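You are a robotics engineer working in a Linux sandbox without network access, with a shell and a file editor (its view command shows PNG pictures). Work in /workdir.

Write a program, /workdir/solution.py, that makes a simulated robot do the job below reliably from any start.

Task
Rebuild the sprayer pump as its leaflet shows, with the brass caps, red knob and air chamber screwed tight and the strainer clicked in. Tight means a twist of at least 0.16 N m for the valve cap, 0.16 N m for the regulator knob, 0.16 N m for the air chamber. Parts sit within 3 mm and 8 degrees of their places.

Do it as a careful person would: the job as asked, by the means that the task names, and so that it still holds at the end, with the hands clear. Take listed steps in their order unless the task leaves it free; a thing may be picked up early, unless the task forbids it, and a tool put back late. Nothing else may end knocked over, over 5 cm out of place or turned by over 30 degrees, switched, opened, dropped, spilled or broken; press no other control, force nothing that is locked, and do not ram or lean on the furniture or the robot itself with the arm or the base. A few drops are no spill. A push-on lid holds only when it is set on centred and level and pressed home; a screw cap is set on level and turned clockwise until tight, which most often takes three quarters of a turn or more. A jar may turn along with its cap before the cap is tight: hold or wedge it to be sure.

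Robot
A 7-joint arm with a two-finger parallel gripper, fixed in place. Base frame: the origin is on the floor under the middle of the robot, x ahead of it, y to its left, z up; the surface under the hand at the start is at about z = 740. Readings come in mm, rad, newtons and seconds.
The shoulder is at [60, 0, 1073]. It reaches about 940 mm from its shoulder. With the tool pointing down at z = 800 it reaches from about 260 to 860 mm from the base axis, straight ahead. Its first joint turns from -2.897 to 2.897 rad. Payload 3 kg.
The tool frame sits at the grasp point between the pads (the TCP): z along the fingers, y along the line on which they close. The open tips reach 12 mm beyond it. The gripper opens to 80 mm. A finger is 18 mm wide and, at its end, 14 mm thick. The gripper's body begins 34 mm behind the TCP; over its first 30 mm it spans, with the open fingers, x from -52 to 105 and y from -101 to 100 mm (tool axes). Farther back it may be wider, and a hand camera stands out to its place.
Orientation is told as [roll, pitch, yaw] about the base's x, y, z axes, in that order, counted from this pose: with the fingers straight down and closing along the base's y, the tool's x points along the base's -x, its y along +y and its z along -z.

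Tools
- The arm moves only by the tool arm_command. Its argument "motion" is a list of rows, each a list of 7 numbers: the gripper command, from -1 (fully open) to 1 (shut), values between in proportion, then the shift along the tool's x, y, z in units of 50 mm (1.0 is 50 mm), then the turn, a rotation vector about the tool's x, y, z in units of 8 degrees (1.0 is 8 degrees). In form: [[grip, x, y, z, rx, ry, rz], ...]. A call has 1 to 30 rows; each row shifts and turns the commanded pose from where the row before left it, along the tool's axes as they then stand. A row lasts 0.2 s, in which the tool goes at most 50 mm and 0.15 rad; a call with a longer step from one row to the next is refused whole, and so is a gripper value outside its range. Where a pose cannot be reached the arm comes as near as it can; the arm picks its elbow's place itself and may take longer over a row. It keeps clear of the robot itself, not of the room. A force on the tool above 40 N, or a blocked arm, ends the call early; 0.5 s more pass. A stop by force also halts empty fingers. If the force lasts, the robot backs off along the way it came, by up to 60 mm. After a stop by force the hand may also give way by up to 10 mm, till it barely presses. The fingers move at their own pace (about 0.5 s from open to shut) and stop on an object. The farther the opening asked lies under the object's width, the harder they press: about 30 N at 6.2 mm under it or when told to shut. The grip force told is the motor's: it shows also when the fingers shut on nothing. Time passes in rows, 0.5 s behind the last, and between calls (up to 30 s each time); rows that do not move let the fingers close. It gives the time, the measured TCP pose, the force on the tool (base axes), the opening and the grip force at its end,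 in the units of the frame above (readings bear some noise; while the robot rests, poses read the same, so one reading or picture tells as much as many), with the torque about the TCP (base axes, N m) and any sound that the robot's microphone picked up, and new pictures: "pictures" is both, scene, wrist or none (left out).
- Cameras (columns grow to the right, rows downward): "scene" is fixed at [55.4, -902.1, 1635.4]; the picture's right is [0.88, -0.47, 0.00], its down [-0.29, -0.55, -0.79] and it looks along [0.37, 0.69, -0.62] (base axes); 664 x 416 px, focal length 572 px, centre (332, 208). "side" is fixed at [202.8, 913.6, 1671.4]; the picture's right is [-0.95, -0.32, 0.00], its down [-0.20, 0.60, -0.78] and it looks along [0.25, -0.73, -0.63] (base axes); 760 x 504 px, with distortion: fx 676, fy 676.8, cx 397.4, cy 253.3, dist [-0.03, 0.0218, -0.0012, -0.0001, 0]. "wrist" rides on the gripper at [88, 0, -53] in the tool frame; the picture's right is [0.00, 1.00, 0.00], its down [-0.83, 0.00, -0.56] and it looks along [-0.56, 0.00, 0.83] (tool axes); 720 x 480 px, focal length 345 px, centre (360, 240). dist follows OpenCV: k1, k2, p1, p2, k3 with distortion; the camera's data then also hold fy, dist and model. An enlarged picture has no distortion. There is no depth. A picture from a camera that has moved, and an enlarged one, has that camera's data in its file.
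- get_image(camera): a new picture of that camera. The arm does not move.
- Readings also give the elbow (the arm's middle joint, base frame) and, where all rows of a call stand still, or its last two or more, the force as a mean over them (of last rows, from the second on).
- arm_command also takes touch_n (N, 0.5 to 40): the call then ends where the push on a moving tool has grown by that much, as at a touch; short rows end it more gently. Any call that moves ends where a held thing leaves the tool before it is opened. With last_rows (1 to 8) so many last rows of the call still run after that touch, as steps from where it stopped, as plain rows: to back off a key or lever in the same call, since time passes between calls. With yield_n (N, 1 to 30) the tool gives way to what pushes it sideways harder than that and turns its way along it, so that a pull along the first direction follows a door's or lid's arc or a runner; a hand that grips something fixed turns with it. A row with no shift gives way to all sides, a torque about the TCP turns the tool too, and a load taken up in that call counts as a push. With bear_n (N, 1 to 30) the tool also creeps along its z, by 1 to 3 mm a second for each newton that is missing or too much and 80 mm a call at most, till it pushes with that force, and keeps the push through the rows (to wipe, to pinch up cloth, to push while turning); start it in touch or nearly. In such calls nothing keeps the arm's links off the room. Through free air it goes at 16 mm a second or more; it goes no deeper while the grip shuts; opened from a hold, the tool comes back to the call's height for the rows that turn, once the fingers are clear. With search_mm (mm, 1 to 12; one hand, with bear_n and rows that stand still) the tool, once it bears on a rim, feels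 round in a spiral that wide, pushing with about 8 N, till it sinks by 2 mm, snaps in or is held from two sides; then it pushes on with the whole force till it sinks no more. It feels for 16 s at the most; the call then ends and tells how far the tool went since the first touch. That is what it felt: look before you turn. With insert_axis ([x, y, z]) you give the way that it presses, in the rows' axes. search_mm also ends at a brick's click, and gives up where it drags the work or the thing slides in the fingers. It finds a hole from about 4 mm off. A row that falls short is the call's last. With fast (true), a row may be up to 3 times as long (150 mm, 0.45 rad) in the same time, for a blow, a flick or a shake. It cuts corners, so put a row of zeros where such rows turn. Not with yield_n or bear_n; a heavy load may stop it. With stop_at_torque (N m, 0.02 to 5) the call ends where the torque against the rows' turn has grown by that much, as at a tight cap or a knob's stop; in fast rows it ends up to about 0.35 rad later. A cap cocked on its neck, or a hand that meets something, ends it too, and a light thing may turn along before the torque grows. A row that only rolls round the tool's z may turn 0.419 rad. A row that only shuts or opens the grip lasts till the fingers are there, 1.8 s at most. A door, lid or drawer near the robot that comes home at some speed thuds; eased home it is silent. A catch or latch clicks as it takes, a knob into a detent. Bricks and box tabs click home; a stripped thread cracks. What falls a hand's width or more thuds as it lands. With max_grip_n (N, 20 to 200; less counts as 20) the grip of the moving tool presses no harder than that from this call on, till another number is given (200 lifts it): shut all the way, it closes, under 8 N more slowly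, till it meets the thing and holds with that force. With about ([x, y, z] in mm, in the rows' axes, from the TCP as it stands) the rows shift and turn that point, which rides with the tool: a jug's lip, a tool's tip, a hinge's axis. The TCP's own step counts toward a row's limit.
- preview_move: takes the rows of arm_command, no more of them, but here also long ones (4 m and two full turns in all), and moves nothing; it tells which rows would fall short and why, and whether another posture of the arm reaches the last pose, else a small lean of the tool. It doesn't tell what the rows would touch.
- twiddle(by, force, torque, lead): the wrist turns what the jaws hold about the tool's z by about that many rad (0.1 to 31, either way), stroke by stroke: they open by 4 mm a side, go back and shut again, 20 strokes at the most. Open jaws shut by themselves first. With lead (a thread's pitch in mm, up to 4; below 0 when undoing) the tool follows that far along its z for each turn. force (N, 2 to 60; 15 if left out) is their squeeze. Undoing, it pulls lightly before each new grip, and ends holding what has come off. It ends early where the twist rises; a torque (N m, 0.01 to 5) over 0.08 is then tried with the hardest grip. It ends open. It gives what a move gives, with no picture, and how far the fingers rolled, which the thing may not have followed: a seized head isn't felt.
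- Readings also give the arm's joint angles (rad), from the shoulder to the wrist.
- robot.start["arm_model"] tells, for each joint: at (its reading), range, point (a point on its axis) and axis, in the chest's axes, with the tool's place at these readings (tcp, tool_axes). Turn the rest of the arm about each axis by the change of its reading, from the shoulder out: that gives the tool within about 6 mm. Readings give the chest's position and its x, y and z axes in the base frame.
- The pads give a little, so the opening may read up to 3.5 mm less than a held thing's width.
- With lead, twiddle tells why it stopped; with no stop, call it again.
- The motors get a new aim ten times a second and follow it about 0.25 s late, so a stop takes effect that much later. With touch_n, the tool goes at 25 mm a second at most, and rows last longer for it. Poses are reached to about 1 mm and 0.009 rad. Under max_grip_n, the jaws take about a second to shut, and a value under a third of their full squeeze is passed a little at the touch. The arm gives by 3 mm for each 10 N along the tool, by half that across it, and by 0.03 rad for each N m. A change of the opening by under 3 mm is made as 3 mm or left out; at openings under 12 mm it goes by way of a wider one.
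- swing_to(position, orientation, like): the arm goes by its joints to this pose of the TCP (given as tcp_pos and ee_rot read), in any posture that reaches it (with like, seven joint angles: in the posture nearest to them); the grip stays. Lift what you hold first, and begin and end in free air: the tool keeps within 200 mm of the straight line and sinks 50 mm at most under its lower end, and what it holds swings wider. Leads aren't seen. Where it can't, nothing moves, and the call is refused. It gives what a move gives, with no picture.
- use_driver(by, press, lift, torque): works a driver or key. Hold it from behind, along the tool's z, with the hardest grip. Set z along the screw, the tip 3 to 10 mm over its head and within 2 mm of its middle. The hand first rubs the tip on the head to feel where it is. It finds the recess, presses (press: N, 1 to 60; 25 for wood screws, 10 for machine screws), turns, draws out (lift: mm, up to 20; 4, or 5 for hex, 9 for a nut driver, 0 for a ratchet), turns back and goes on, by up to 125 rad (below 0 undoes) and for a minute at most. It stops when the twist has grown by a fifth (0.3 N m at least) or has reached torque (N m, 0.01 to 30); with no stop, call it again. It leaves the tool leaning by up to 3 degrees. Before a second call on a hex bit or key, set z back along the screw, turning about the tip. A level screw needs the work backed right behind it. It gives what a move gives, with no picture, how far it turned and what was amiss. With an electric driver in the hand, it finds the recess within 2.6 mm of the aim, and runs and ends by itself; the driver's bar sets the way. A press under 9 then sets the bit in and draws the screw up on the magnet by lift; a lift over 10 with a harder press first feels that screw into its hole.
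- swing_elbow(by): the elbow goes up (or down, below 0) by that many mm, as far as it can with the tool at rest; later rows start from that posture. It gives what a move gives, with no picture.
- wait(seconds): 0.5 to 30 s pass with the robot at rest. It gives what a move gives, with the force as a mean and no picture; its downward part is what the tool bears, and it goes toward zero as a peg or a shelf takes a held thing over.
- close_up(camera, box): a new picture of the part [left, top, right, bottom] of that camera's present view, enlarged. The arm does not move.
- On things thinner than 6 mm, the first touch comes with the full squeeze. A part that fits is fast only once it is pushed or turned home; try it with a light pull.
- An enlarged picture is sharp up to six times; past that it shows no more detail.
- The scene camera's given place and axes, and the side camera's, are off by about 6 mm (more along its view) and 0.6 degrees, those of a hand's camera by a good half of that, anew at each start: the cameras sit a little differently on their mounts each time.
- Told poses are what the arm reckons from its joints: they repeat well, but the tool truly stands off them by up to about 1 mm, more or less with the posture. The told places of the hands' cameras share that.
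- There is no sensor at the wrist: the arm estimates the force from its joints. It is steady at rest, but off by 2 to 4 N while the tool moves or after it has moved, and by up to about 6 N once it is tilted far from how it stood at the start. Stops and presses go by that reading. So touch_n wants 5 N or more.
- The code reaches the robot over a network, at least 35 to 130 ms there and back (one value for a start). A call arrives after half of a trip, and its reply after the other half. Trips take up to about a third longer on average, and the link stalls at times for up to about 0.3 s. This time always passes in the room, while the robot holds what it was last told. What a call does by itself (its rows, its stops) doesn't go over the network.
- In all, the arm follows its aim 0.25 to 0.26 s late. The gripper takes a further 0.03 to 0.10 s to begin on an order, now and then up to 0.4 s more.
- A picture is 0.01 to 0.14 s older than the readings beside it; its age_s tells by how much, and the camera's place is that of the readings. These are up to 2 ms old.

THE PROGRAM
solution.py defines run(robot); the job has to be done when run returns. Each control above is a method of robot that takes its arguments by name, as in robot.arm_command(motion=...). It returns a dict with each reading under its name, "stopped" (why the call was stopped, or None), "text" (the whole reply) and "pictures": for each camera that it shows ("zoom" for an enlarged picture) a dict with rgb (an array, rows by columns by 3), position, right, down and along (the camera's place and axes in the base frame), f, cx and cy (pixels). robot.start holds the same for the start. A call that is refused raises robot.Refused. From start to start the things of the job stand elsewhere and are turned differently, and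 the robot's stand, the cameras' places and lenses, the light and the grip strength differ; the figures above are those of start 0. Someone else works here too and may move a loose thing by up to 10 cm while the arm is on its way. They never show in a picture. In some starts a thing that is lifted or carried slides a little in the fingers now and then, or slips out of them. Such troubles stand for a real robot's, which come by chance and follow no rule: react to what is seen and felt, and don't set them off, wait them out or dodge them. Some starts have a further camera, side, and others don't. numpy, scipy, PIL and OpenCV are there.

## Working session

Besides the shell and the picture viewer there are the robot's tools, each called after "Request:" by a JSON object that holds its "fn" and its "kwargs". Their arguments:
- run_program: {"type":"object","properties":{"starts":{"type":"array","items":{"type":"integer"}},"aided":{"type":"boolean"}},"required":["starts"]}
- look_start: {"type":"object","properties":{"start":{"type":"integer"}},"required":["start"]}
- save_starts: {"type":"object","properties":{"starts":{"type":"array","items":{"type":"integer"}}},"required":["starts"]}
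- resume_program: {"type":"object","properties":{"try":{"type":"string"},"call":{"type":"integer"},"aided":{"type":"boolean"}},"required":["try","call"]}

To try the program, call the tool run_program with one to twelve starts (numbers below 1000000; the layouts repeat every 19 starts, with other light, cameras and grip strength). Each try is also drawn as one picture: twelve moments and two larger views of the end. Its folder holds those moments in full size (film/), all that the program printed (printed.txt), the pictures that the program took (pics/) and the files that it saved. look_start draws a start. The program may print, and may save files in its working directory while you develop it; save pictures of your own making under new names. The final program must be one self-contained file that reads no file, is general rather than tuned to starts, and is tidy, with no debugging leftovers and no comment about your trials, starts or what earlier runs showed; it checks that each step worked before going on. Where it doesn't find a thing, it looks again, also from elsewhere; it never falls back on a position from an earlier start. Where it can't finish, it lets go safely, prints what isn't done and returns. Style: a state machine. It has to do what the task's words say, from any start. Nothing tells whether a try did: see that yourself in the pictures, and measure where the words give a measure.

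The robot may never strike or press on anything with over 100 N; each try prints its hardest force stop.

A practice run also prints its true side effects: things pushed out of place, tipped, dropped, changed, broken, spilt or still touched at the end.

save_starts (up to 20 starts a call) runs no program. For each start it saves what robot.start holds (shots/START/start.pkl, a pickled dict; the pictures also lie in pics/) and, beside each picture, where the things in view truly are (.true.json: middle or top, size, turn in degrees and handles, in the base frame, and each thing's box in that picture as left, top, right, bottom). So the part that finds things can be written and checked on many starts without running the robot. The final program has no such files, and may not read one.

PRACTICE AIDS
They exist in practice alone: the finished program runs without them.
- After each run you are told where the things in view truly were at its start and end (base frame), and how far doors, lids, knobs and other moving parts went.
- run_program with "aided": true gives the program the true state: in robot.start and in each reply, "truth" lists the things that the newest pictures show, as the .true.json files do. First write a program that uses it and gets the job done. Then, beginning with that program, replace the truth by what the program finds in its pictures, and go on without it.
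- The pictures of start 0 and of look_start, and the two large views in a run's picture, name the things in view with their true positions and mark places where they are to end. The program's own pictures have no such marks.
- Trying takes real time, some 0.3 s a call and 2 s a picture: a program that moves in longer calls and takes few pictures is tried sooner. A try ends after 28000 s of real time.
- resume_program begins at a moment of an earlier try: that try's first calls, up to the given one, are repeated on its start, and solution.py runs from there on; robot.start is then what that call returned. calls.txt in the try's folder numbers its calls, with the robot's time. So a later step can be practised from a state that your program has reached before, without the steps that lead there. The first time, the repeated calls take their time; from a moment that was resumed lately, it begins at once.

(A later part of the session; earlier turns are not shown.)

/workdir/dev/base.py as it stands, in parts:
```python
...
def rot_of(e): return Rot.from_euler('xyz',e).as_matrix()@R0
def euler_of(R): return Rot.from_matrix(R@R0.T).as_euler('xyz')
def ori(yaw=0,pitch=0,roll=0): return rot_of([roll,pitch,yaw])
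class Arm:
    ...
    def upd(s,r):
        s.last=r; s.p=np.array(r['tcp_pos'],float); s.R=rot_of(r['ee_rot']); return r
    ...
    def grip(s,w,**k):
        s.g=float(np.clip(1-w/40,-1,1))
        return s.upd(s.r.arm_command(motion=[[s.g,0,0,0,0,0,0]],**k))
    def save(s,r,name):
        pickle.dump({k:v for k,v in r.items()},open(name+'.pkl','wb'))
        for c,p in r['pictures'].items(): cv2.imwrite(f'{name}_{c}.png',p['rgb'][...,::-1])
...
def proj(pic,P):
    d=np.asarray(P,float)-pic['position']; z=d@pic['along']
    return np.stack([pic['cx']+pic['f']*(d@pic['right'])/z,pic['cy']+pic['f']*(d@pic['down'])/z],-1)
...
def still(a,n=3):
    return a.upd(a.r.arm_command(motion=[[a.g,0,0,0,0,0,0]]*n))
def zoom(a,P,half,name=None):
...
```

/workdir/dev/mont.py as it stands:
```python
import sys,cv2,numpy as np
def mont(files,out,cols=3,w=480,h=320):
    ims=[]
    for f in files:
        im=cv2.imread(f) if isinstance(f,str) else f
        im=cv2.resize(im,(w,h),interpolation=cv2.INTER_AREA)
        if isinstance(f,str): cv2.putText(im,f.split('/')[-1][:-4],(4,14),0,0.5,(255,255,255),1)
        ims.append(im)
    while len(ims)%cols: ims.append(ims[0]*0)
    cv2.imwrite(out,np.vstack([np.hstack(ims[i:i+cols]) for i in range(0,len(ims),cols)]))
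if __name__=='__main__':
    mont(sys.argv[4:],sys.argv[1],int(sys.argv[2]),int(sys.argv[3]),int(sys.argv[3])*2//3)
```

View /workdir/pics/m1.png

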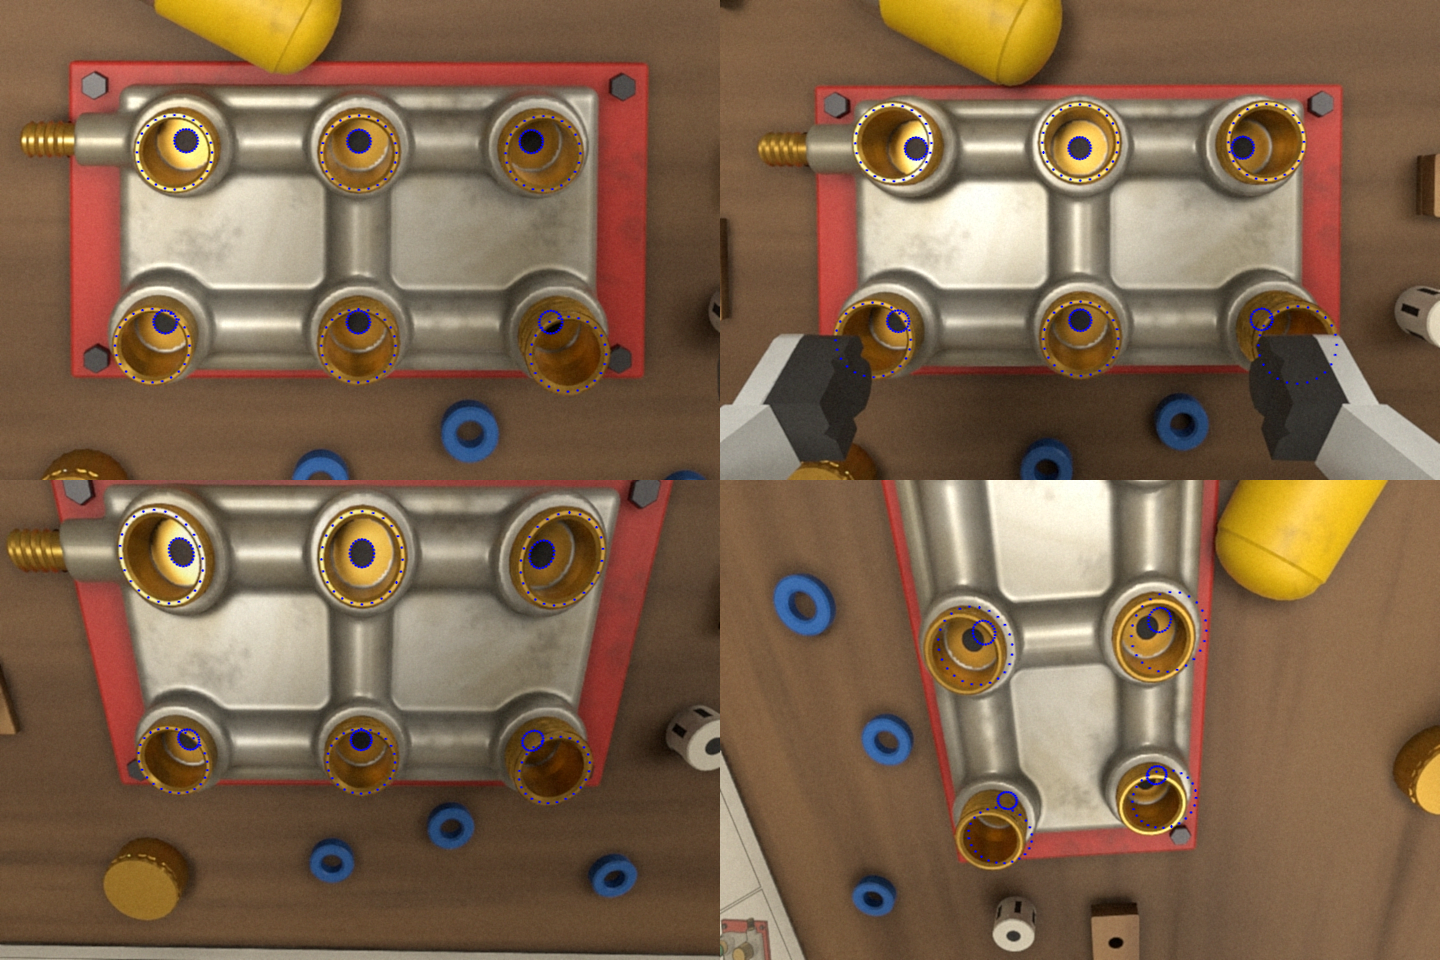

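```bash
cd /workdir
python3 - <<'EOF'
import pickle,json,numpy as np,cv2,sys
sys.path.insert(0,'dev')
from base import *
from collections import defaultdict
for s in range(19):
    d=pickle.load(open(f'shots/{s}/start.pkl','rb')); p=d['pictures']['wrist']; im=p['rgb'].astype(float)
    T=json.load(open(f'shots/{s}/pics/000_wrist.true.json'))['things']
    tab=[];out=defaultdict(list)
    for t in T:
        if 'box' not in t: continue
        u,v=proj(p,np.array(t['centre'])+[0,30,-8]).astype(int)
        if 3<u<716 and 3<v<330: tab.append(im[v-2:v+3,u-2:u+3].mean((0,1)))
        off={'valve seat':[8,0,4],'valve cage':[7,0,11],'valve cap':[0,0,11],'valve ball':[-2,0,0],'regulator plunger':[0,0,0]}.get(t['name'])
        if off:
            u,v=proj(p,np.array(t['centre'])+off).astype(int)
            if 3<u<716 and 3<v<330: out[t['name']].append(im[v-1:v+2,u-1:u+2].mean((0,1)))
    tb=np.median(tab,0); 
    print(s,tb.round(),np.log([tb[0]/tb[1],tb[2]/tb[1]]).round(2),' '.join(k[-4:]+str(np.median(v,0).astype(int)) for k,v in sorted(out.items())))
EOF
```

```text
0 [115.  88.  62.] [ 0.26 -0.36] nger[111  80  43] ball[123 106  86] cage[250 240 212]  cap[203 154  61] seat[111  94  93]
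1 [117.  92.  66.] [ 0.24 -0.33] nger[112  80  25] ball[104  92  76] cage[170 158 134]  cap[199 158  65] seat[ 87 100 127]
2 [102.  77.  58.] [ 0.28 -0.29] nger[254 253 172] ball[152 144 135] cage[126 110  98]  cap[197 156  71] seat[82 76 88]
3 [130. 103.  77.] [ 0.23 -0.3 ] nger[103  64  11] ball[93 80 64] cage[244 248 244]
4 [113.  85.  56.] [ 0.29 -0.41] ball[97 76 54] cage[231 222 185] seat[ 32  65 104]
5 [129.  97.  69.] [ 0.28 -0.34] ball[131 116  98]  cap[241 212  98] seat[ 85 123 173]
6 [118.  91.  69.] [ 0.26 -0.28] cage[208 203 194]  cap[161 127  51] seat[ 84 132 203]
7 [109.  83.  60.] [ 0.26 -0.34] ball[86 72 58] cage[237 233 215] seat[ 24  55 104]
8 [116.  89.  67.] [ 0.27 -0.28] nger[80 49  9] ball[151 146 142] cage[230 226 216]  cap[155 119  48] seat[ 75 100 155]
9 [119.  86.  59.] [ 0.32 -0.39] nger[98 59 10] ball[191 182 169] cage[197 183 164]  cap[166 122  44] seat[ 78  95 132]
10 [144. 112.  87.] [ 0.25 -0.26] ball[177 174 168] cage[254 254 245]  cap[183 141  58] seat[128 160 219]
11 [123.  90.  64.] [ 0.31 -0.34] nger[110  67  14] ball[194 185 177] cage[236 223 202] seat[ 84  93 123]
12 [129.  98.  71.] [ 0.28 -0.32] ball[96 81 67] cage[234 233 226]  cap[184 143  60] seat[ 57  95 155]
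13 [113.  84.  57.] [ 0.29 -0.39] nger[92 57 14] ball[101  75  59] cage[146 126 104]  cap[230 211 133] seat[ 81  93 120]
14 [128.  94.  68.] [ 0.3  -0.33] nger[102  61  13] ball[139 129 124] cage[243 234 219] seat[ 61 101 161]
15 [120.  95.  72.] [ 0.23 -0.28] nger[112  73  16] ball[133 129 117] cage[223 229 218]  cap[229 202  98] seat[ 71 101 152]
16 [122. 100.  73.] [ 0.19 -0.31] ball[118 112 102]  cap[172 138  56] seat[ 93 103 133]
17 [132. 108.  80.] [ 0.2 -0.3] ball[168 158 143] cage[155 135 114] seat[136 109  84]
18 [121.  90.  67.] [ 0.3 -0.3] nger[89 52  9] ball[144 132 123] cage[229 221 210]  cap[224 183  85] seat[ 97  98 142]
```

```bash
cd /workdir; cat > dev/base2.py <<'EOF'
class Arm2(Arm):
    """tracks the commanded pose"""
    def __init__(s,robot):
        super().__init__(robot); s.cp=s.p.copy(); s.cR=s.R.copy()
        s.g=float(np.clip(1-s.last['opening']/40,-1,1))
    def sync(s): s.cp=s.p.copy(); s.cR=s.R.copy()
    def go(s,p,R=None,g=None,step=45,tag=None,**k):
        R=s.cR if R is None else R
        if g is not None: s.g=g
        rows=s.rows(p,R,step=step,p0=s.cp,R_0=s.cR)
        for i in range(0,len(rows),30):
            r=s.upd(s.r.arm_command(motion=rows[i:i+30],**k))
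            if r['stopped']: break
        s.cp=np.array(p,float); s.cR=R
        e=s.p-s.cp
        if tag or r['stopped'] or np.linalg.norm(e)>2: s.show(tag,e)
        if r['stopped'] or np.linalg.norm(e)>3: s.sync()
        return r
    def show(s,tag,e=None):
        r=s.last
        extra={k:v for k,v in r.items() if k not in ('stopped','text','time_s','tcp_pos','ee_rot','wrist_force','ft_torque','opening','gripper_force','joint angles','elbow',"joints allow a turn about the tool's z of",'chest position','chest axes','truth','pictures')}
        print(tag,'t',r['time_s'],r['tcp_pos'],'err',None if e is None else e.round(1),r['ee_rot'],'F',r['wrist_force'],'T',r['ft_torque'],'op',r['opening'],r['gripper_force'],r['stopped'] or '',extra or '')
    def truth(s,name,near):
        T=[t for t in s.last.get('truth',[]) if name in t['name']]
        return min(T,key=lambda t:np.linalg.norm(np.array(t['centre'][:2])-near[:2])) if T else None
EOF
cat > dev/e4.py <<'EOF'
def run(robot):
    a=Arm2(robot); R=ori(0,0)
    a.grip(0); a.go([500,60,765],R,tag='above'); a.go([500,60,745],touch_n=6,step=3,tag='touch'); still(a); a.show('after touch')
    a.go(a.cp+[0,0,10],tag='up10')
    def pick(P,z,w,yaw=0,name='',**k):
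        a.go([a.cp[0],a.cp[1],850]); a.go([P[0],P[1],850],ori(yaw,0),g=1-(w+14)/40); a.go([P[0],P[1],z+15],tag='hover'); a.go([P[0],P[1],z],step=8,tag='down')
        a.grip(0,**k); a.show('grip '+name); a.go([P[0],P[1],850],tag='lift'); 
    def insert(P,z,w,name):
        a.go([P[0],P[1],850],ori(0,0)); a.go([P[0],P[1],z+12],tag='over'); zoom(a,a.p+[0,0,-12],26,name+'_a')
        a.go([P[0],P[1],z],step=2,touch_n=6,tag='in'); zoom(a,a.p+[0,0,-12],26,name+'_b')
        a.grip(w+8); a.show('rel'); a.go([P[0],P[1],z+30]); a.go([P[0]+50,P[1],880],pictures='wrist'); zoom(a,[P[0],P[1],780],22,name+'_c'); print(a.truth(name,np.array(P)))
    port=[629,-115]
    pick([775,20],756.5,22,name='seat'); insert(port,800,22,'seat')
    pick([587,209],754,16,name='ball'); insert(port,800,16,'ball')
    pick([421,131],767,22,name='cage'); insert(port,800,22,'cage')
    pick([491,-37],758,37,name='cap')
    a.go([*port,850],ori(0,0)); a.go([*port,825],tag='over'); zoom(a,a.p+[0,0,-12],30,'cap_a')
    a.go([*port,780],step=3,touch_n=6,tag='in'); zoom(a,a.p+[0,0,-12],30,'cap_b')
    r=a.upd(robot.twiddle(by=12,force=20,torque=0.25,lead=2)); print(r['text']); a.sync()
    zoom(a,a.p+[0,0,-12],30,'cap_c')
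    a.grip(60); a.go(a.cp+[0,0,60],pictures='wrist');print(a.truth('cap',np.array(port)))
EOF
cat dev/base.py dev/base2.py dev/e4.py > solution.py
```

```text
(no output)
```

Request:
{"fn": "run_program", "kwargs": {"starts": [0], "aided": true}}

```text
start 0: the program ran to its end; ended at 108 s after 65 calls; force stops 0; side effects: none; picture: runs/005_start0/film.png
truly, at the start (base frame, mm): valve seat middle [767.0, -125.0, 744.0], turned 46.0 degrees; valve ball middle [550.0, 207.0, 748.0], turned 165.0 degrees; valve seat middle [826.0, 132.0, 744.0], turned 154.0 degrees; valve ball middle [587.0, 209.0, 748.0], turned -107.0 degrees; valve seat middle [747.0, -66.0, 744.0], turned 153.0 degrees; valve ball middle [572.0, 274.0, 748.0], turned -109.0 degrees; valve seat middle [775.0, 20.0, 744.0], turned -170.0 degrees; valve ball middle [541.0, 237.0, 748.0], turned -92.0 degrees; valve cage middle [421.0, 131.0, 751.0], turned 94.0 degrees; valve cage middle [700.0, 39.0, 751.0], turned 45.0 degrees; valve cage middle [410.0, -8.0, 751.0], turned -4.0 degrees; regulator plunger middle [779.0, 258.0, 754.0], turned -142.0 degrees; regulator spring middle [777.0, 125.0, 751.0], turned 44.0 degrees; sealing ring middle [680.0, -285.0, 757.0], turned -90.0 degrees; valve cap middle [491.0, -37.0, 751.0], turned -106.0 degrees; valve cap middle [774.0, -218.0, 751.0], turned -17.0 degrees
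truly, at the end (base frame, mm): valve seat middle [767.0, -125.0, 744.0], turned 46.0 degrees; valve ball middle [550.0, 207.0, 748.0], turned 165.0 degrees; valve seat middle [826.0, 132.0, 744.0], turned 154.0 degrees; valve ball middle [630.0, -111.0, 776.0], turned 12.0 degrees; valve seat middle [747.0, -66.0, 744.0], turned 153.0 degrees; valve ball middle [572.0, 274.0, 748.0], turned -109.0 degrees; valve seat middle [630.0, -111.0, 766.0], turned 174.0 degrees; valve ball middle [541.0, 237.0, 748.0], turned -92.0 degrees; valve cage middle [630.0, -110.0, 782.0], turned 90.0 degrees; valve cage middle [700.0, 39.0, 751.0], turned 45.0 degrees; valve cage middle [410.0, -8.0, 751.0], turned -4.0 degrees; regulator plunger middle [779.0, 258.0, 754.0], turned -142.0 degrees; regulator spring middle [777.0, 125.0, 751.0], turned 44.0 degrees; sealing ring middle [680.0, -285.0, 757.0], turned -90.0 degrees; valve cap middle [630.0, -110.0, 789.0], turned -90.0 degrees; valve cap middle [774.0, -218.0, 751.0], turned -17.0 degrees
5.7] [0.004, -0.005, 0.0] F [0.6, 1.2, 12.8] T [0.08, -0.25, -0.17] op 21.1 29.4  
in t 50.2 [630.0, -114.4, 816.6] err [ 1.   0.6 16.6] [0.005, -0.009, 0.0] F [1.7, 1.6, 2.6] T [0.09, -0.11, 0.07] op 21.1 30.3 stopped in row 4: the force on the tool changed by as much as was asked; the commanded pose now lies on the row's line, as far along as the tool got {'stopped in row 4': "the force on the tool changed by as much as was asked; the commanded pose now lies on the row's line, as far along as the tool got"}
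rel t 51.2 [628.4, -114.9, 816.6] err None [-0.002, -0.005, 0.0] F [1.4, 0.6, 0.2] T [0.14, -0.06, 0.05] op 30.1 0.1  {'mean force': [1.41, 1.06, 0.83]}
{'name': 'valve cage', 'centre': [630.0, -111.0, 795.0], 'size': [22.0, 22.0, 22.0], 'yaw': 93.0, 'tilt': 20, 'foot_top_z': [780.0, 810.0]}
hover t 56.5 [489.5, -38.3, 773.8] err [-1.5 -1.3  0.8] [-0.005, 0.005, 0.0] F [-0.1, 1.2, 0.4] T [-0.05, -0.21, -0.11] op 51.1 0.1  
down t 57.4 [488.7, -38.4, 758.6] err [-2.3 -1.4  0.6] [-0.005, 0.005, 0.0] F [1.4, 0.9, 0.5] T [0.13, -0.08, -0.1] op 51.1 0.0  
grip cap t 58.6 [488.6, -38.5, 758.6] err None [-0.005, 0.005, 0.0] F [1.1, 0.7, 0.5] T [0.14, -0.11, -0.09] op 35.8 30.1  {'mean force': [1.24, 0.81, 0.53]}
lift t 59.7 [489.6, -38.1, 850.4] err [-1.4 -1.1  0.4] [-0.005, 0.005, 0.0] F [1.6, 0.9, -0.9] T [-0.15, 0.18, -0.11] op 35.8 30.1  
over t 61.9 [627.9, -115.5, 825.7] err [-1.1 -0.5  0.7] [-0.005, 0.003, 0.0] F [0.2, 0.1, 0.3] T [0.03, -0.1, 0.09] op 35.8 30.5  
in t 64.2 [627.7, -115.1, 805.6] err [-1.3 -0.1 25.6] [-0.005, 0.005, 0.0] F [-0.4, 1.6, 2.4] T [-0.13, -0.16, 0.06] op 35.8 30.2 stopped in row 8: the force on the tool changed by as much as was asked; the commanded pose now lies on the row's line, as far along as the tool got {'stopped in row 8': "the force on the tool changed by as much as was asked; the commanded pose now lies on the row's line, as far along as the tool got"}
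time_s: 105.9
tcp_pos: [630.1, -110.5, 803.9]
ee_rot: [-0.002, -0.012, -2.583]
wrist_force: [0.8, 0.3, 1.2]
mean force: [0.84, 0.33, 1.13]
ft_torque: [-0.05, -0.1, -0.04]
opening: 54.5
gripper_force: 0.0
joint angles: [0.398, 0.637, -0.574, 2.056, 0.579, 0.621, 2.009]
elbow: [302.1, 52.9, 1286.0]
chest position: [-0.2, -0.0, 1073.0]
chest axes: [[1.0, 0.0, 0.0], [0.0, 1.0, 0.0], [0.0, 0.0, 1.0]]
fingers rolled: 12.008
strokes: 5
{'name': 'valve cap', 'centre': [630.0, -110.0, 789.0], 'size': [37.0, 37.0, 22.0], 'yaw': -90.0, 'tilt': 0, 'foot_top_z': [778.0, 800.0]}
```

```bash
cd /workdir; cd $(ls -d runs/* | tail -1); head -c 5500 printed.txt; python3 /workdir/dev/mont.py ../../pics/m1.png 3 480 {seat,ball,cage,cap}_{a,b,c}_zoom.png
```

```text
above t 3.5 [498.9, 59.5, 764.9] err [-1.1 -0.5 -0.1] [0.0, 0.002, 0.0] F [0.4, 0.2, 1.0] T [-0.15, -0.01, -0.22] op 0.0 22.8  
touch t 5.3 [499.8, 60.1, 752.2] err [-0.2  0.1  7.2] [-0.002, 0.0, 0.0] F [0.1, -1.3, 3.8] T [0.0, 0.04, 0.1] op 0.0 22.5 stopped in row 6: the force on the tool changed by as much as was asked; the commanded pose now lies on the row's line, as far along as the tool got {'stopped in row 6': "the force on the tool changed by as much as was asked; the commanded pose now lies on the row's line, as far along as the tool got"}
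after touch t 6.5 [499.9, 60.1, 752.2] err None [0.0, 0.0, -0.002] F [0.9, -1.1, 2.1] T [0.04, 0.09, 0.06] op 0.0 21.6  {'mean force': [0.86, -1.06, 2.28]}
up10 t 7.3 [499.7, 59.9, 761.6] err [-0.1 -0.2 -0.6] [0.0, 0.0, -0.002] F [0.9, 0.2, -0.4] T [0.04, -0.1, 0.14] op 0.0 22.1  
hover t 11.3 [774.7, 19.8, 771.1] err [-0.3 -0.2 -0.4] [-0.002, 0.0, -0.002] F [1.2, 1.1, 1.5] T [-0.18, -0.1, -0.11] op 36.0 0.0  
down t 12.2 [774.9, 19.9, 756.4] err [-0.1 -0.1 -0.1] [-0.002, -0.002, -0.002] F [0.9, 0.9, 2.3] T [-0.12, -0.16, -0.01] op 36.0 0.0  
grip seat t 13.2 [774.9, 19.9, 756.5] err None [-0.002, -0.002, -0.002] F [1.0, 0.9, 2.7] T [-0.1, -0.17, -0.01] op 20.5 29.8  {'mean force': [0.94, 0.97, 2.52]}
lift t 14.3 [774.4, 20.0, 849.6] err [-0.6  0.  -0.4] [0.003, 0.003, -0.002] F [0.9, -0.7, 1.0] T [0.13, 0.02, 0.06] op 20.5 29.4  
over t 16.7 [628.5, -115.4, 811.6] err [-0.5 -0.4 -0.4] [0.004, 0.0, -0.002] F [1.5, -0.2, 0.9] T [0.1, 0.08, -0.04] op 20.4 30.2  
in t 18.5 [629.1, -115.0, 803.9] err [0.1 0.  3.9] [0.004, 0.002, -0.002] F [1.1, 1.0, 1.7] T [-0.22, 0.04, 0.06] op 20.4 30.2 stopped in row 6: the force on the tool changed by as much as was asked; the commanded pose now lies on the row's line, as far along as the tool got {'stopped in row 6': "the force on the tool changed by as much as was asked; the commanded pose now lies on the row's line, as far along as the tool got"}
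rel t 19.6 [629.1, -115.0, 803.8] err None [0.004, 0.002, -0.002] F [1.1, 1.1, 1.6] T [-0.2, 0.05, 0.04] op 30.4 0.0  {'mean force': [1.01, 1.04, 1.63]}
{'name': 'valve seat', 'centre': [630.0, -110.0, 773.0], 'size': [22.0, 22.0, 9.0], 'yaw': -167.0, 'tilt': 60, 'foot_top_z': [761.0, 786.0]}
hover t 26.8 [586.3, 208.9, 768.3] err [-0.7 -0.1 -0.7] [-0.002, -0.002, 0.002] F [0.7, 0.1, -0.5] T [-0.11, -0.2, -0.12] op 30.4 0.0  
down t 27.7 [586.3, 209.1, 753.1] err [-0.7  0.1 -0.9] [-0.002, -0.002, 0.0] F [0.2, 0.6, 0.2] T [-0.13, -0.11, -0.03] op 30.4 0.1  
grip ball t 28.7 [586.3, 209.1, 753.1] err None [-0.002, -0.002, 0.0] F [0.4, 0.8, 0.1] T [-0.13, -0.1, -0.03] op 14.5 30.0  {'mean force': [0.28, 0.71, 0.01]}
lift t 29.8 [585.6, 209.5, 848.9] err [-1.4  0.5 -1.1] [-0.002, 0.0, 0.0] F [0.3, 0.4, -0.8] T [-0.08, -0.19, -0.18] op 14.5 29.8  
over t 32.9 [628.0, -115.3, 811.9] err [-1.  -0.3 -0.1] [-0.002, -0.002, 0.0] F [-0.3, 0.6, 0.9] T [-0.22, -0.35, 0.16] op 14.5 30.1  
in t 34.7 [628.0, -114.3, 800.0] err [-1.   0.7  0. ] [-0.002, 0.0, 0.0] F [0.5, 0.7, 1.3] T [-0.02, -0.34, 0.05] op 14.5 29.8  
rel t 35.7 [627.9, -114.2, 800.0] err None [-0.002, -0.002, 0.0] F [0.3, 0.8, 1.6] T [-0.02, -0.37, 0.04] op 24.5 0.1  {'mean force': [0.38, 0.78, 1.53]}
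{'name': 'valve ball', 'centre': [629.0, -106.0, 789.0], 'size': [16.0, 16.0, 16.0], 'yaw': -25.0, 'tilt': 64, 'foot_top_z': [775.0, 802.0]}
hover t 42.3 [420.7, 130.4, 781.8] err [-0.3 -0.6 -0.2] [0.0, 0.0, 0.0] F [1.9, 0.2, 3.7] T [0.0, 0.09, 0.0] op 36.5 0.0  
down t 44.0 [420.2, 131.1, 766.2] err [-0.8  0.1 -0.8] [0.0, -0.002, 0.0] F [1.8, -1.4, 1.2] T [0.04, -0.09, -0.08] op 36.5 0.0  
grip cage t 45.0 [420.2, 131.1, 766.2] err None [0.0, -0.002, 0.0] F [1.8, -1.3, 1.4] T [0.02, -0.11, -0.08] op 21.0 29.6  {'mean force': [1.79, -1.34, 1.32]}
lift t 45.9 [420.1, 130.9, 849.0] err [-0.9 -0.1 -1. ] [0.0, 0.0, 0.0] F [1.6, 1.8, -1.2] T [-0.19, 0.05, -0.03] op 21.0 29.8  
over t 48.8 [630.1, -115.3, 817.7] err [ 1.1 -0.3  5.7] [0.004, -0.005, 0.0] F [0.6, 1.2, 12.8] T [0.08, -0.25, -0.17] op 21.1 29.4  
in t 50.2 [630.0, -114.4, 816.6] err [ 1.   0.6 16.6] [0.005, -0.009, 0.0] F [1.7, 1.6, 2.6] T [0.09, -0.11, 0.07] op 21.1 30.3 stopped in row 4: the force on the tool changed by as much as was asked; the commanded pose now lies on the row's line, as far along as the tool got {'stopped in row 4': "the force on the tool changed by as much as was asked; the commanded pose now lies on the row's line, as far along as the tool got"}
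rel t 51.2 [628.4, -114.9, 816.6] err None [-0.002, -0.005, 0.0] F [1.4, 0.6, 0.2] T [0.14, -0.06, 0.05] op 30.1 0.1  {'mean force': [1.41, 1.06, 0.83]}
{'name': 'valve cage', 'centre': [630.0, -111.0, 795.0], 'size': [22.0, 22.0, 22.0], 'yaw': 93.0, 'tilt': 20, 'foot_top_z': [780.0, 810.0]}
hover t 56.5 [489.5, -38.3, 773.8] err [-1.5 -1.3  0.8] [-0.005, 0.005, 0.0] F [-0.1, 1.2, 0.4] T [-0.05, -0.21, -0.11] op 51.1 0.1  
down t 57.4 [488.7, -38.4, 758.6] err [-2.3 -1.4  0.6] [-0.005, 0.005, 0.0] F [1.4, 0.9, 0.5] T [0.13, -0.08, -0.1] op 51.1 0.0  
grip cap t 58.6 [488.6, -38.5, 758.6] err None [-0.005, 0.005, 0.0] F [1.1, 0.7, 0.5] T [0.14, -0.11, -0.09] op 35.8 30.1  {'mean force': [1.24, 0.81, 0.53]}
lift t 59.7 [489.6, -38.1, 850.4] err [-1.4 -1.1  0.4] [-0.005, 0.005, 0.0] F [1.6, 0.9, -0.9] T [-0.15, 0.18, -0.11] op 35.8 30.1  
over t 61.9 [627.9, -115.5, 825.7] err [-1.1 -0.5  0.7] [-0.005, 0.003, 0.0] F [0.2, 0.1, 0.3] T [0.03, -0.1, 0.09] op 35.8 30.5  
in t 64.2 [627.7, -115.1, 805.6] err [-1
```

View /workdir/pics/m1.png

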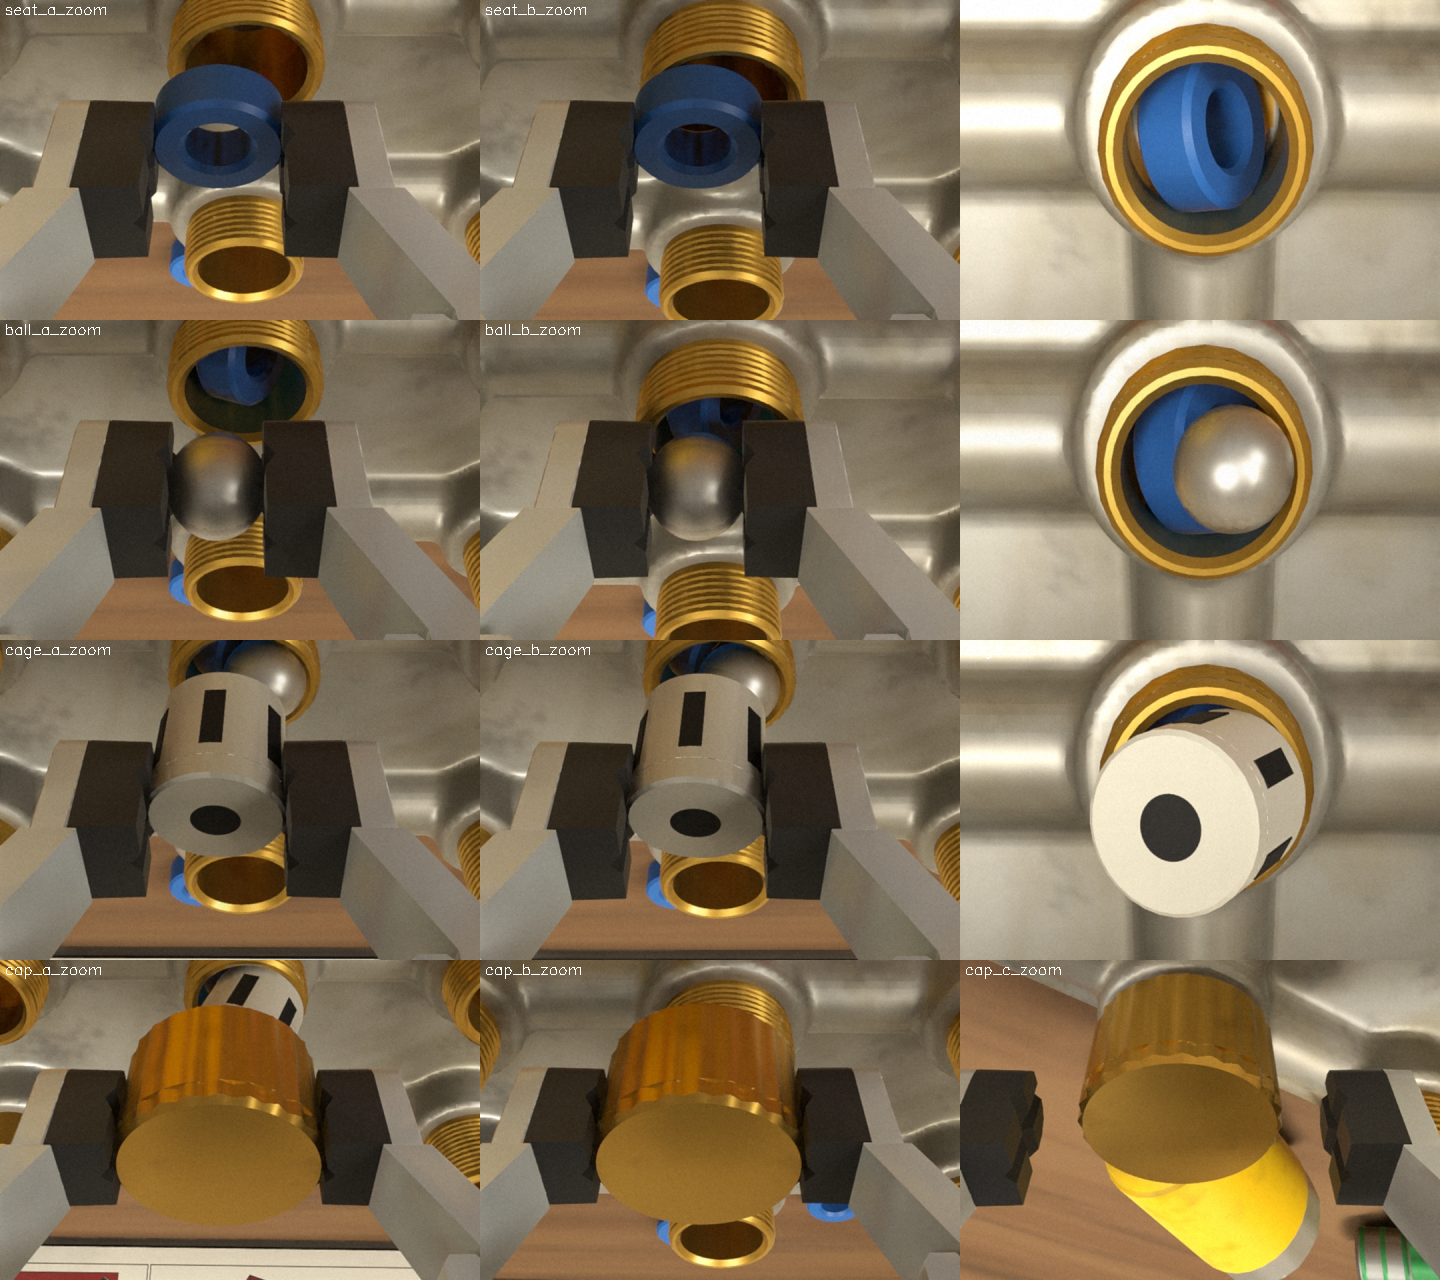

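```bash
cd /workdir; cat > dev/geo4.py <<'EOF'
import sys; sys.path.insert(0,'/workdir/dev')
from base import *
from scipy.optimize import least_squares
from scipy.ndimage import map_coordinates, gaussian_filter1d
V=[pickle.load(open(f'runs/004_start0/vz{i}.pkl','rb')) for i in range(11)]+[pickle.load(open(f'runs/003_start0/vz{i}.pkl','rb')) for i in range(7)]
P=[v['pictures']['zoom'] for v in V]; RT=[rot_of(v['ee_rot']) for v in V]
G=[cv2.GaussianBlur(p['rgb'].astype(np.float32)[...,:2].mean(2),(0,0),0.7) for p in P]
def cam(i,c):
    p=P[i]; C=np.stack([p['right'],p['down'],p['along']],1); R=RT[i]
    return p['position']+R@c[:3], R@Rot.from_rotvec(c[3:6]*1e-3).as_matrix()@R.T@C
def pr(i,c,X):
    o,C=cam(i,c); d=(X-o)@C; p=P[i]
    return np.stack([p['cx']+p['f']*d[:,0]/d[:,2],p['cy']+p['f']*d[:,1]/d[:,2]],1)
th=np.linspace(0,2*np.pi,48,endpoint=False); U=np.stack([np.cos(th),np.sin(th),0*th],1)
M=np.array([[-34,-64,0],[-34,0,0],[-34,64,0],[34,-72,0],[34,0,0],[34,72,8.]])
x=np.array([-2.5,3.5,-5,-3.8,7,-6.4, 664,-110,787,0, 13,4.3,25.])
def circ(x,k,kind):
    c=Rot.from_euler('z',x[9]*1e-3).apply(M[k])+x[6:9]
    if kind==1: c[2]=x[8]-x[12]
    return c,x[10+kind]
for it,S in enumerate([8,6,4,3,2.5,2.5]):
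    obs=[]
    for i in range(len(V)):
        o,_=cam(i,x)
        for k in range(6):
            for kind in ((1,) if it<2 else (0,1)):
                c,r=circ(x,k,kind); X=c+U*r; a=pr(i,x,X); t=np.roll(a,-1,0)-np.roll(a,1,0); n=np.stack([t[:,1],-t[:,0]],1); n/=np.linalg.norm(n,axis=1)[:,None]
                n*=np.sign(((a-a.mean(0))*n).sum(1))[:,None]
                s=np.arange(-S-3,S+3.01,0.25); q=a[:,None]+n[:,None]*s[None,:,None]
                pf=map_coordinates(G[i],[q[...,1]-.5,q[...,0]-.5],order=1)
                sc=-gaussian_filter1d(pf,5,order=2,axis=1,truncate=6)*16 if kind==0 else gaussian_filter1d(pf,3,order=1,axis=1)*4
                sc=sc[:,12:-12]; j=sc.argmax(1); ok=(j>0)&(j<sc.shape[1]-1)&(sc.max(1)>(3 if kind==0 else 8))&(a[:,0]>8)&(a[:,0]<712)&(a[:,1]>8)&(a[:,1]<472)
                if kind==1:
                    rc=circ(x,k,0)[0]; w=(rc[2]-X[:,2])/(o[2]-X[:,2]); ok&=np.linalg.norm((X+(o-X)*w[:,None]-rc)[:,:2],axis=1)<11.3
                if ok.sum()>5: obs.append((i,k,kind,ok,(a+n*s[12:-12][j][:,None])[ok],n[ok]))
    def res(x):
        out=[((pr(i,x,circ(x,k,kind)[0]+U[ok]*circ(x,k,kind)[1])-m)*n).sum(1) for i,k,kind,ok,m,n in obs]
        return np.concatenate(out+[x[:3]/5,x[3:6]/8,(x[10:]-[13,4.3,25])/(1 if it>1 else 0.01)])
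    r=least_squares(res,x,loss='soft_l1',f_scale=0.5); x=r.x
    print(np.median(np.abs(r.fun)).round(3),len(r.fun),x.round(2).tolist())
for i in range(len(V)):
  o=[]
  for kd in (1,0):
    e=[(m-pr(i,x,circ(x,k,kind)[0]+U[ok]*circ(x,k,kind)[1]),n) for ii,k,kind,ok,m,n in obs if ii==i and kind==kd]
    if not e: o.append(None); continue
    n=np.vstack([a[1] for a in e]); d=(np.vstack([a[0] for a in e])*n).sum(1); o.append(((np.linalg.lstsq(n,d,rcond=None)[0]*np.linalg.norm(cam(i,x)[0]-x[6:9])/P[i]['f']).round(2).tolist(),len(n)))
  print(i,V[i]['ee_rot'],o)
np.save('dev/cal0.npy',x[:6])
EOF
python3 dev/geo4.py
```

```text
0.218 3145 [-2.32, 2.76, -5.39, -3.91, 6.88, -6.09, 663.85, -110.85, 787.19, -0.55, 13.0, 4.28, 25.0]
0.199 3158 [-2.32, 2.74, -5.37, -3.94, 6.85, -6.07, 663.84, -110.85, 787.21, -0.64, 13.0, 4.3, 25.0]
0.239 7697 [-2.29, 2.75, -5.37, -3.91, 6.76, -6.19, 663.85, -110.82, 787.04, -0.51, 13.02, 4.29, 24.77]
0.246 7689 [-2.28, 2.76, -5.37, -3.87, 6.74, -6.21, 663.85, -110.83, 787.06, -0.53, 13.02, 4.29, 24.77]
0.248 7666 [-2.28, 2.75, -5.37, -3.88, 6.74, -6.21, 663.85, -110.83, 787.07, -0.53, 13.02, 4.29, 24.79]
0.249 7666 [-2.28, 2.75, -5.37, -3.88, 6.75, -6.21, 663.85, -110.83, 787.07, -0.54, 13.02, 4.29, 24.79]
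0 [0.001, 0.548, 0.002] [([-0.01, 0.07], 224), ([0.02, 0.1], 284)]
1 [0.002, 0.548, 0.002] [([-0.14, -0.08], 132), ([-0.16, -0.02], 247)]
2 [0.002, 0.548, 0.002] [([0.08, -0.21], 136), ([0.11, -0.19], 257)]
3 [-0.004, 0.559, -0.009] [([-0.07, -0.06], 195), ([-0.08, -0.04], 248)]
4 [-0.003, 0.197, 0.005] [([-0.05, 0.02], 164), ([-0.01, 0.05], 272)]
5 [0.0, 0.002, -0.002] [([0.08, -0.06], 199), ([0.12, -0.02], 277)]
6 [-0.004, -0.007, 1.499] [([-0.03, -0.15], 116), ([-0.06, -0.1], 192)]
7 [-0.002, -0.004, -1.498] [([-0.18, -0.15], 139), ([-0.15, -0.09], 169)]
8 [-0.002, 0.55, 1.498] [([0.1, 0.1], 259), ([0.06, 0.14], 260)]
9 [-0.009, 0.548, -1.506] [([0.03, 0.06], 257), ([0.06, -0.04], 203)]
10 [-0.002, -0.003, -0.002] [([-0.06, -0.06], 260), ([-0.03, -0.03], 287)]
11 [-0.002, 0.553, 0.0] [([0.13, 0.1], 257), ([0.15, 0.11], 288)]
12 [0.0, 0.0, 0.0] [([-0.13, 0.3], 136), ([-0.05, 0.21], 262)]
13 [0.001, -0.005, 1.197] [([-0.05, 0.03], 135), ([-0.05, 0.05], 266)]
14 [-0.004, 0.593, 1.201] [([-0.03, -0.13], 234), ([-0.06, -0.14], 251)]
15 [0.0, 0.588, -1.201] [([0.06, -0.05], 221), ([0.07, -0.07], 246)]
16 [-0.002, 0.009, -1.202] [([-0.09, 0.09], 124), ([-0.07, 0.08], 263)]
17 [-0.009, -0.304, 0.002] [None, ([0.2, -0.3], 197)]
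```

```bash
cd /workdir
cat > dev/e5.py <<'EOF'
import time
def run(robot):
    a=Arm2(robot); R=ori(0,0); t0=time.time()
    def anchor(p,e):
        r=a.upd(robot.swing_to(position=list(map(float,p)),orientation=list(map(float,e)),like=a.last['joint angles'])); a.cp=np.array(p,float); a.cR=rot_of(e); a.show('swing',a.p-a.cp); return r
    r=anchor(a.p,[0,0,0]); print(r['text'])
    rng=np.random.default_rng(0)
    for k in range(8):
        P=np.array([664+rng.choice([-34,34]),-111+rng.choice([-70,0,70]),850.])
        a.go([500+rng.random()*250,rng.random()*300,850]); a.go(P); a.go(P-[0,0,40]); e1=a.p-a.cp; a.go(P-[0,0,48],step=2); print(e1.round(1),(a.p-a.cp).round(1),a.last['ee_rot']); a.go(P)
    a.grip(20)
    for yaw,pitch in [(np.pi/2,0.9),(np.pi/2,1.05),(np.pi/2,1.25),(np.pi/2,-0.5),(np.pi/2,-0.7),(np.pi/2,-0.95)]:
        P=np.array([480,-400 if pitch>0 else -330,900.]) if False else np.array([400,-180,900.])
        a.go(P); a.go(P,ori(yaw,pitch)); anchor(P,euler_of(ori(yaw,pitch))); print(a.last['joint angles'],a.last['elbow'])
        a.go(P-[0,0,65]); a.go(P-[0,0,150],step=4,touch_n=7); print(pitch,'h',a.p[2]-740); a.cp=np.array([P[0],P[1],a.p[2]]); a.cR=ori(yaw,pitch)
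        r=robot.get_image(camera='scene') if False else None
        u,v=proj(robot.start['pictures']['scene'],a.p+[0,0,50]); a.save(robot.close_up(camera='scene',box=[int(u-120),int(min(v,335)-80),int(u+120),int(min(v,335)+80)]),f'probe{pitch}')
        a.go(P)
    print(time.time()-t0)
EOF
cat dev/base.py dev/base2.py dev/e5.py | sed "s/,r\['stopped'\] or '',extra or '')/,(r['stopped'] or '')[:60])/" > solution.py
```

```text
(no output)
```

Request:
{"fn": "run_program", "kwargs": {"starts": [0]}}

```text
start 0: the program ran to its end; ended at 126 s after 84 calls; force stops 0; side effects: none; picture: runs/006_start0/film.png
truly, at the start (base frame, mm): valve seat middle [767.0, -125.0, 744.0], turned 46.0 degrees; valve ball middle [550.0, 207.0, 748.0], turned 165.0 degrees; valve seat middle [826.0, 132.0, 744.0], turned 154.0 degrees; valve ball middle [587.0, 209.0, 748.0], turned -107.0 degrees; valve seat middle [747.0, -66.0, 744.0], turned 153.0 degrees; valve ball middle [572.0, 274.0, 748.0], turned -109.0 degrees; valve seat middle [775.0, 20.0, 744.0], turned -170.0 degrees; valve ball middle [541.0, 237.0, 748.0], turned -92.0 degrees; valve cage middle [421.0, 131.0, 751.0], turned 94.0 degrees; valve cage middle [700.0, 39.0, 751.0], turned 45.0 degrees; valve cage middle [410.0, -8.0, 751.0], turned -4.0 degrees; regulator plunger middle [779.0, 258.0, 754.0], turned -142.0 degrees; regulator spring middle [777.0, 125.0, 751.0], turned 44.0 degrees; sealing ring middle [680.0, -285.0, 757.0], turned -90.0 degrees; valve cap middle [491.0, -37.0, 751.0], turned -106.0 degrees; valve cap middle [774.0, -218.0, 751.0], turned -17.0 degrees
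truly, at the end (base frame, mm): valve seat middle [767.0, -125.0, 744.0], turned 46.0 degrees; valve ball middle [550.0, 207.0, 748.0], turned 165.0 degrees; valve seat middle [826.0, 132.0, 744.0], turned 154.0 degrees; valve ball middle [587.0, 209.0, 748.0], turned -107.0 degrees; valve seat middle [747.0, -66.0, 744.0], turned 153.0 degrees; valve ball middle [572.0, 274.0, 748.0], turned -109.0 degrees; valve seat middle [775.0, 20.0, 744.0], turned -170.0 degrees; valve ball middle [541.0, 237.0, 748.0], turned -92.0 degrees; valve cage middle [421.0, 131.0, 751.0], turned 94.0 degrees; valve cage middle [700.0, 39.0, 751.0], turned 45.0 degrees; valve cage middle [410.0, -8.0, 751.0], turned -4.0 degrees; regulator plunger middle [779.0, 258.0, 754.0], turned -142.0 degrees; regulator spring middle [777.0, 125.0, 751.0], turned 44.0 degrees; sealing ring middle [680.0, -285.0, 757.0], turned -90.0 degrees; valve cap middle [491.0, -37.0, 751.0], turned -106.0 degrees; valve cap middle [774.0, -218.0, 751.0], turned -17.0 degrees
1.578] F [3.9, 2.3, 1.0] T [-0.22, 0.1, -0.32] op 20.1 0.0 
[-0.061, -0.084, -0.15, 2.77, -1.417, 0.902, -0.586] [114.0, -16.0, 1394.9]
None t 78.5 [400.3, -180.6, 754.7] err [ 0.3 -0.6  4.7] [0.0, 0.897, 1.571] F [4.1, 0.2, 1.7] T [0.19, 0.02, -0.33] op 20.1 0.0 stopped in row 22: the force on the tool changed by as much 
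0.9 h 14.700000000000045
swing t 82.7 [400.5, -181.0, 900.4] err [ 0.5 -1.   0.4] [0.002, 1.051, 1.571] F [4.0, -0.2, 0.9] T [-0.05, -0.03, -0.39] op 20.1 0.1 
[-0.026, -0.023, -0.108, 2.756, -1.463, 1.049, -0.475] [134.1, -11.2, 1391.1]
None t 88.5 [400.5, -179.7, 762.8] err [ 0.5  0.3 12.8] [0.003, 1.049, 1.571] F [3.4, 1.1, 6.8] T [0.62, 0.04, -0.27] op 20.1 0.0 stopped in row 20: the force on the tool changed by as much 
1.05 h 22.799999999999955
swing t 92.5 [399.7, -180.1, 899.8] err [-0.3 -0.1 -0.2] [0.002, 1.248, 1.578] F [4.3, 0.6, 1.0] T [0.27, -0.14, -0.29] op 20.1 0.0 
[0.031, 0.08, -0.065, 2.733, -1.497, 1.248, -0.346] [167.9, -1.9, 1380.9]
None t 97.7 [400.3, -180.0, 775.0] err [ 0.3  0.  25. ] [0.002, 1.245, 1.576] F [0.0, 5.4, 13.6] T [1.2, -0.17, -0.03] op 20.1 0.1 stopped in row 17: the force on the tool changed by as much 
1.25 h 35.0
swing t 103.7 [400.0, -179.6, 899.5] err [ 0.   0.4 -0.5] [0.002, -0.499, 1.571] F [-0.2, 0.1, -0.3] T [0.0, -0.2, -0.03] op 20.1 0.1 
[0.188, -0.012, -0.822, 2.56, 0.478, 0.958, -2.553] [122.9, -50.2, 1390.1]
None t 109.3 [400.3, -180.8, 763.8] err [ 0.3 -0.8 13.8] [0.002, -0.492, 1.569] F [-1.3, -0.2, -0.8] T [-0.01, -0.2, -0.12] op 20.1 0.0 stopped in row 20: the force on the tool changed by as much 
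-0.5 h 23.799999999999955
swing t 113.7 [400.5, -179.9, 900.5] err [0.5 0.1 0.5] [0.002, -0.702, 1.573] F [-0.3, -0.4, -2.4] T [0.05, -0.12, -0.11] op 20.1 0.1 
[0.089, 0.127, -0.792, 2.45, 0.641, 1.21, -2.717] [162.0, -49.9, 1379.2]
None t 118.1 [400.9, -180.3, 786.1] err [ 0.9 -0.3 36.1] [0.002, -0.7, 1.573] F [0.6, -0.2, 0.3] T [-0.22, -0.04, 0.06] op 20.1 0.1 stopped in row 14: the force on the tool changed by as much 
-0.7 h 46.10000000000002
swing t 122.1 [400.5, -179.9, 899.9] err [ 0.5  0.1 -0.1] [-0.006, -0.951, 1.576] F [0.0, 0.5, -0.4] T [0.04, 0.03, -0.16] op 20.1 0.0 
[-0.073, 0.3, -0.717, 2.321, 0.761, 1.508, -2.852] [208.9, -64.8, 1355.8]
None t 125.3 [401.0, -180.3, 811.4] err [ 1.  -0.3 61.4] [-0.005, -0.948, 1.576] F [0.4, 0.9, -1.4] T [0.13, -0.04, -0.01] op 20.1 0.1 stopped in row 8: the force on the tool changed by as much a
-0.95 h 71.39999999999998
92.01967453956604
```

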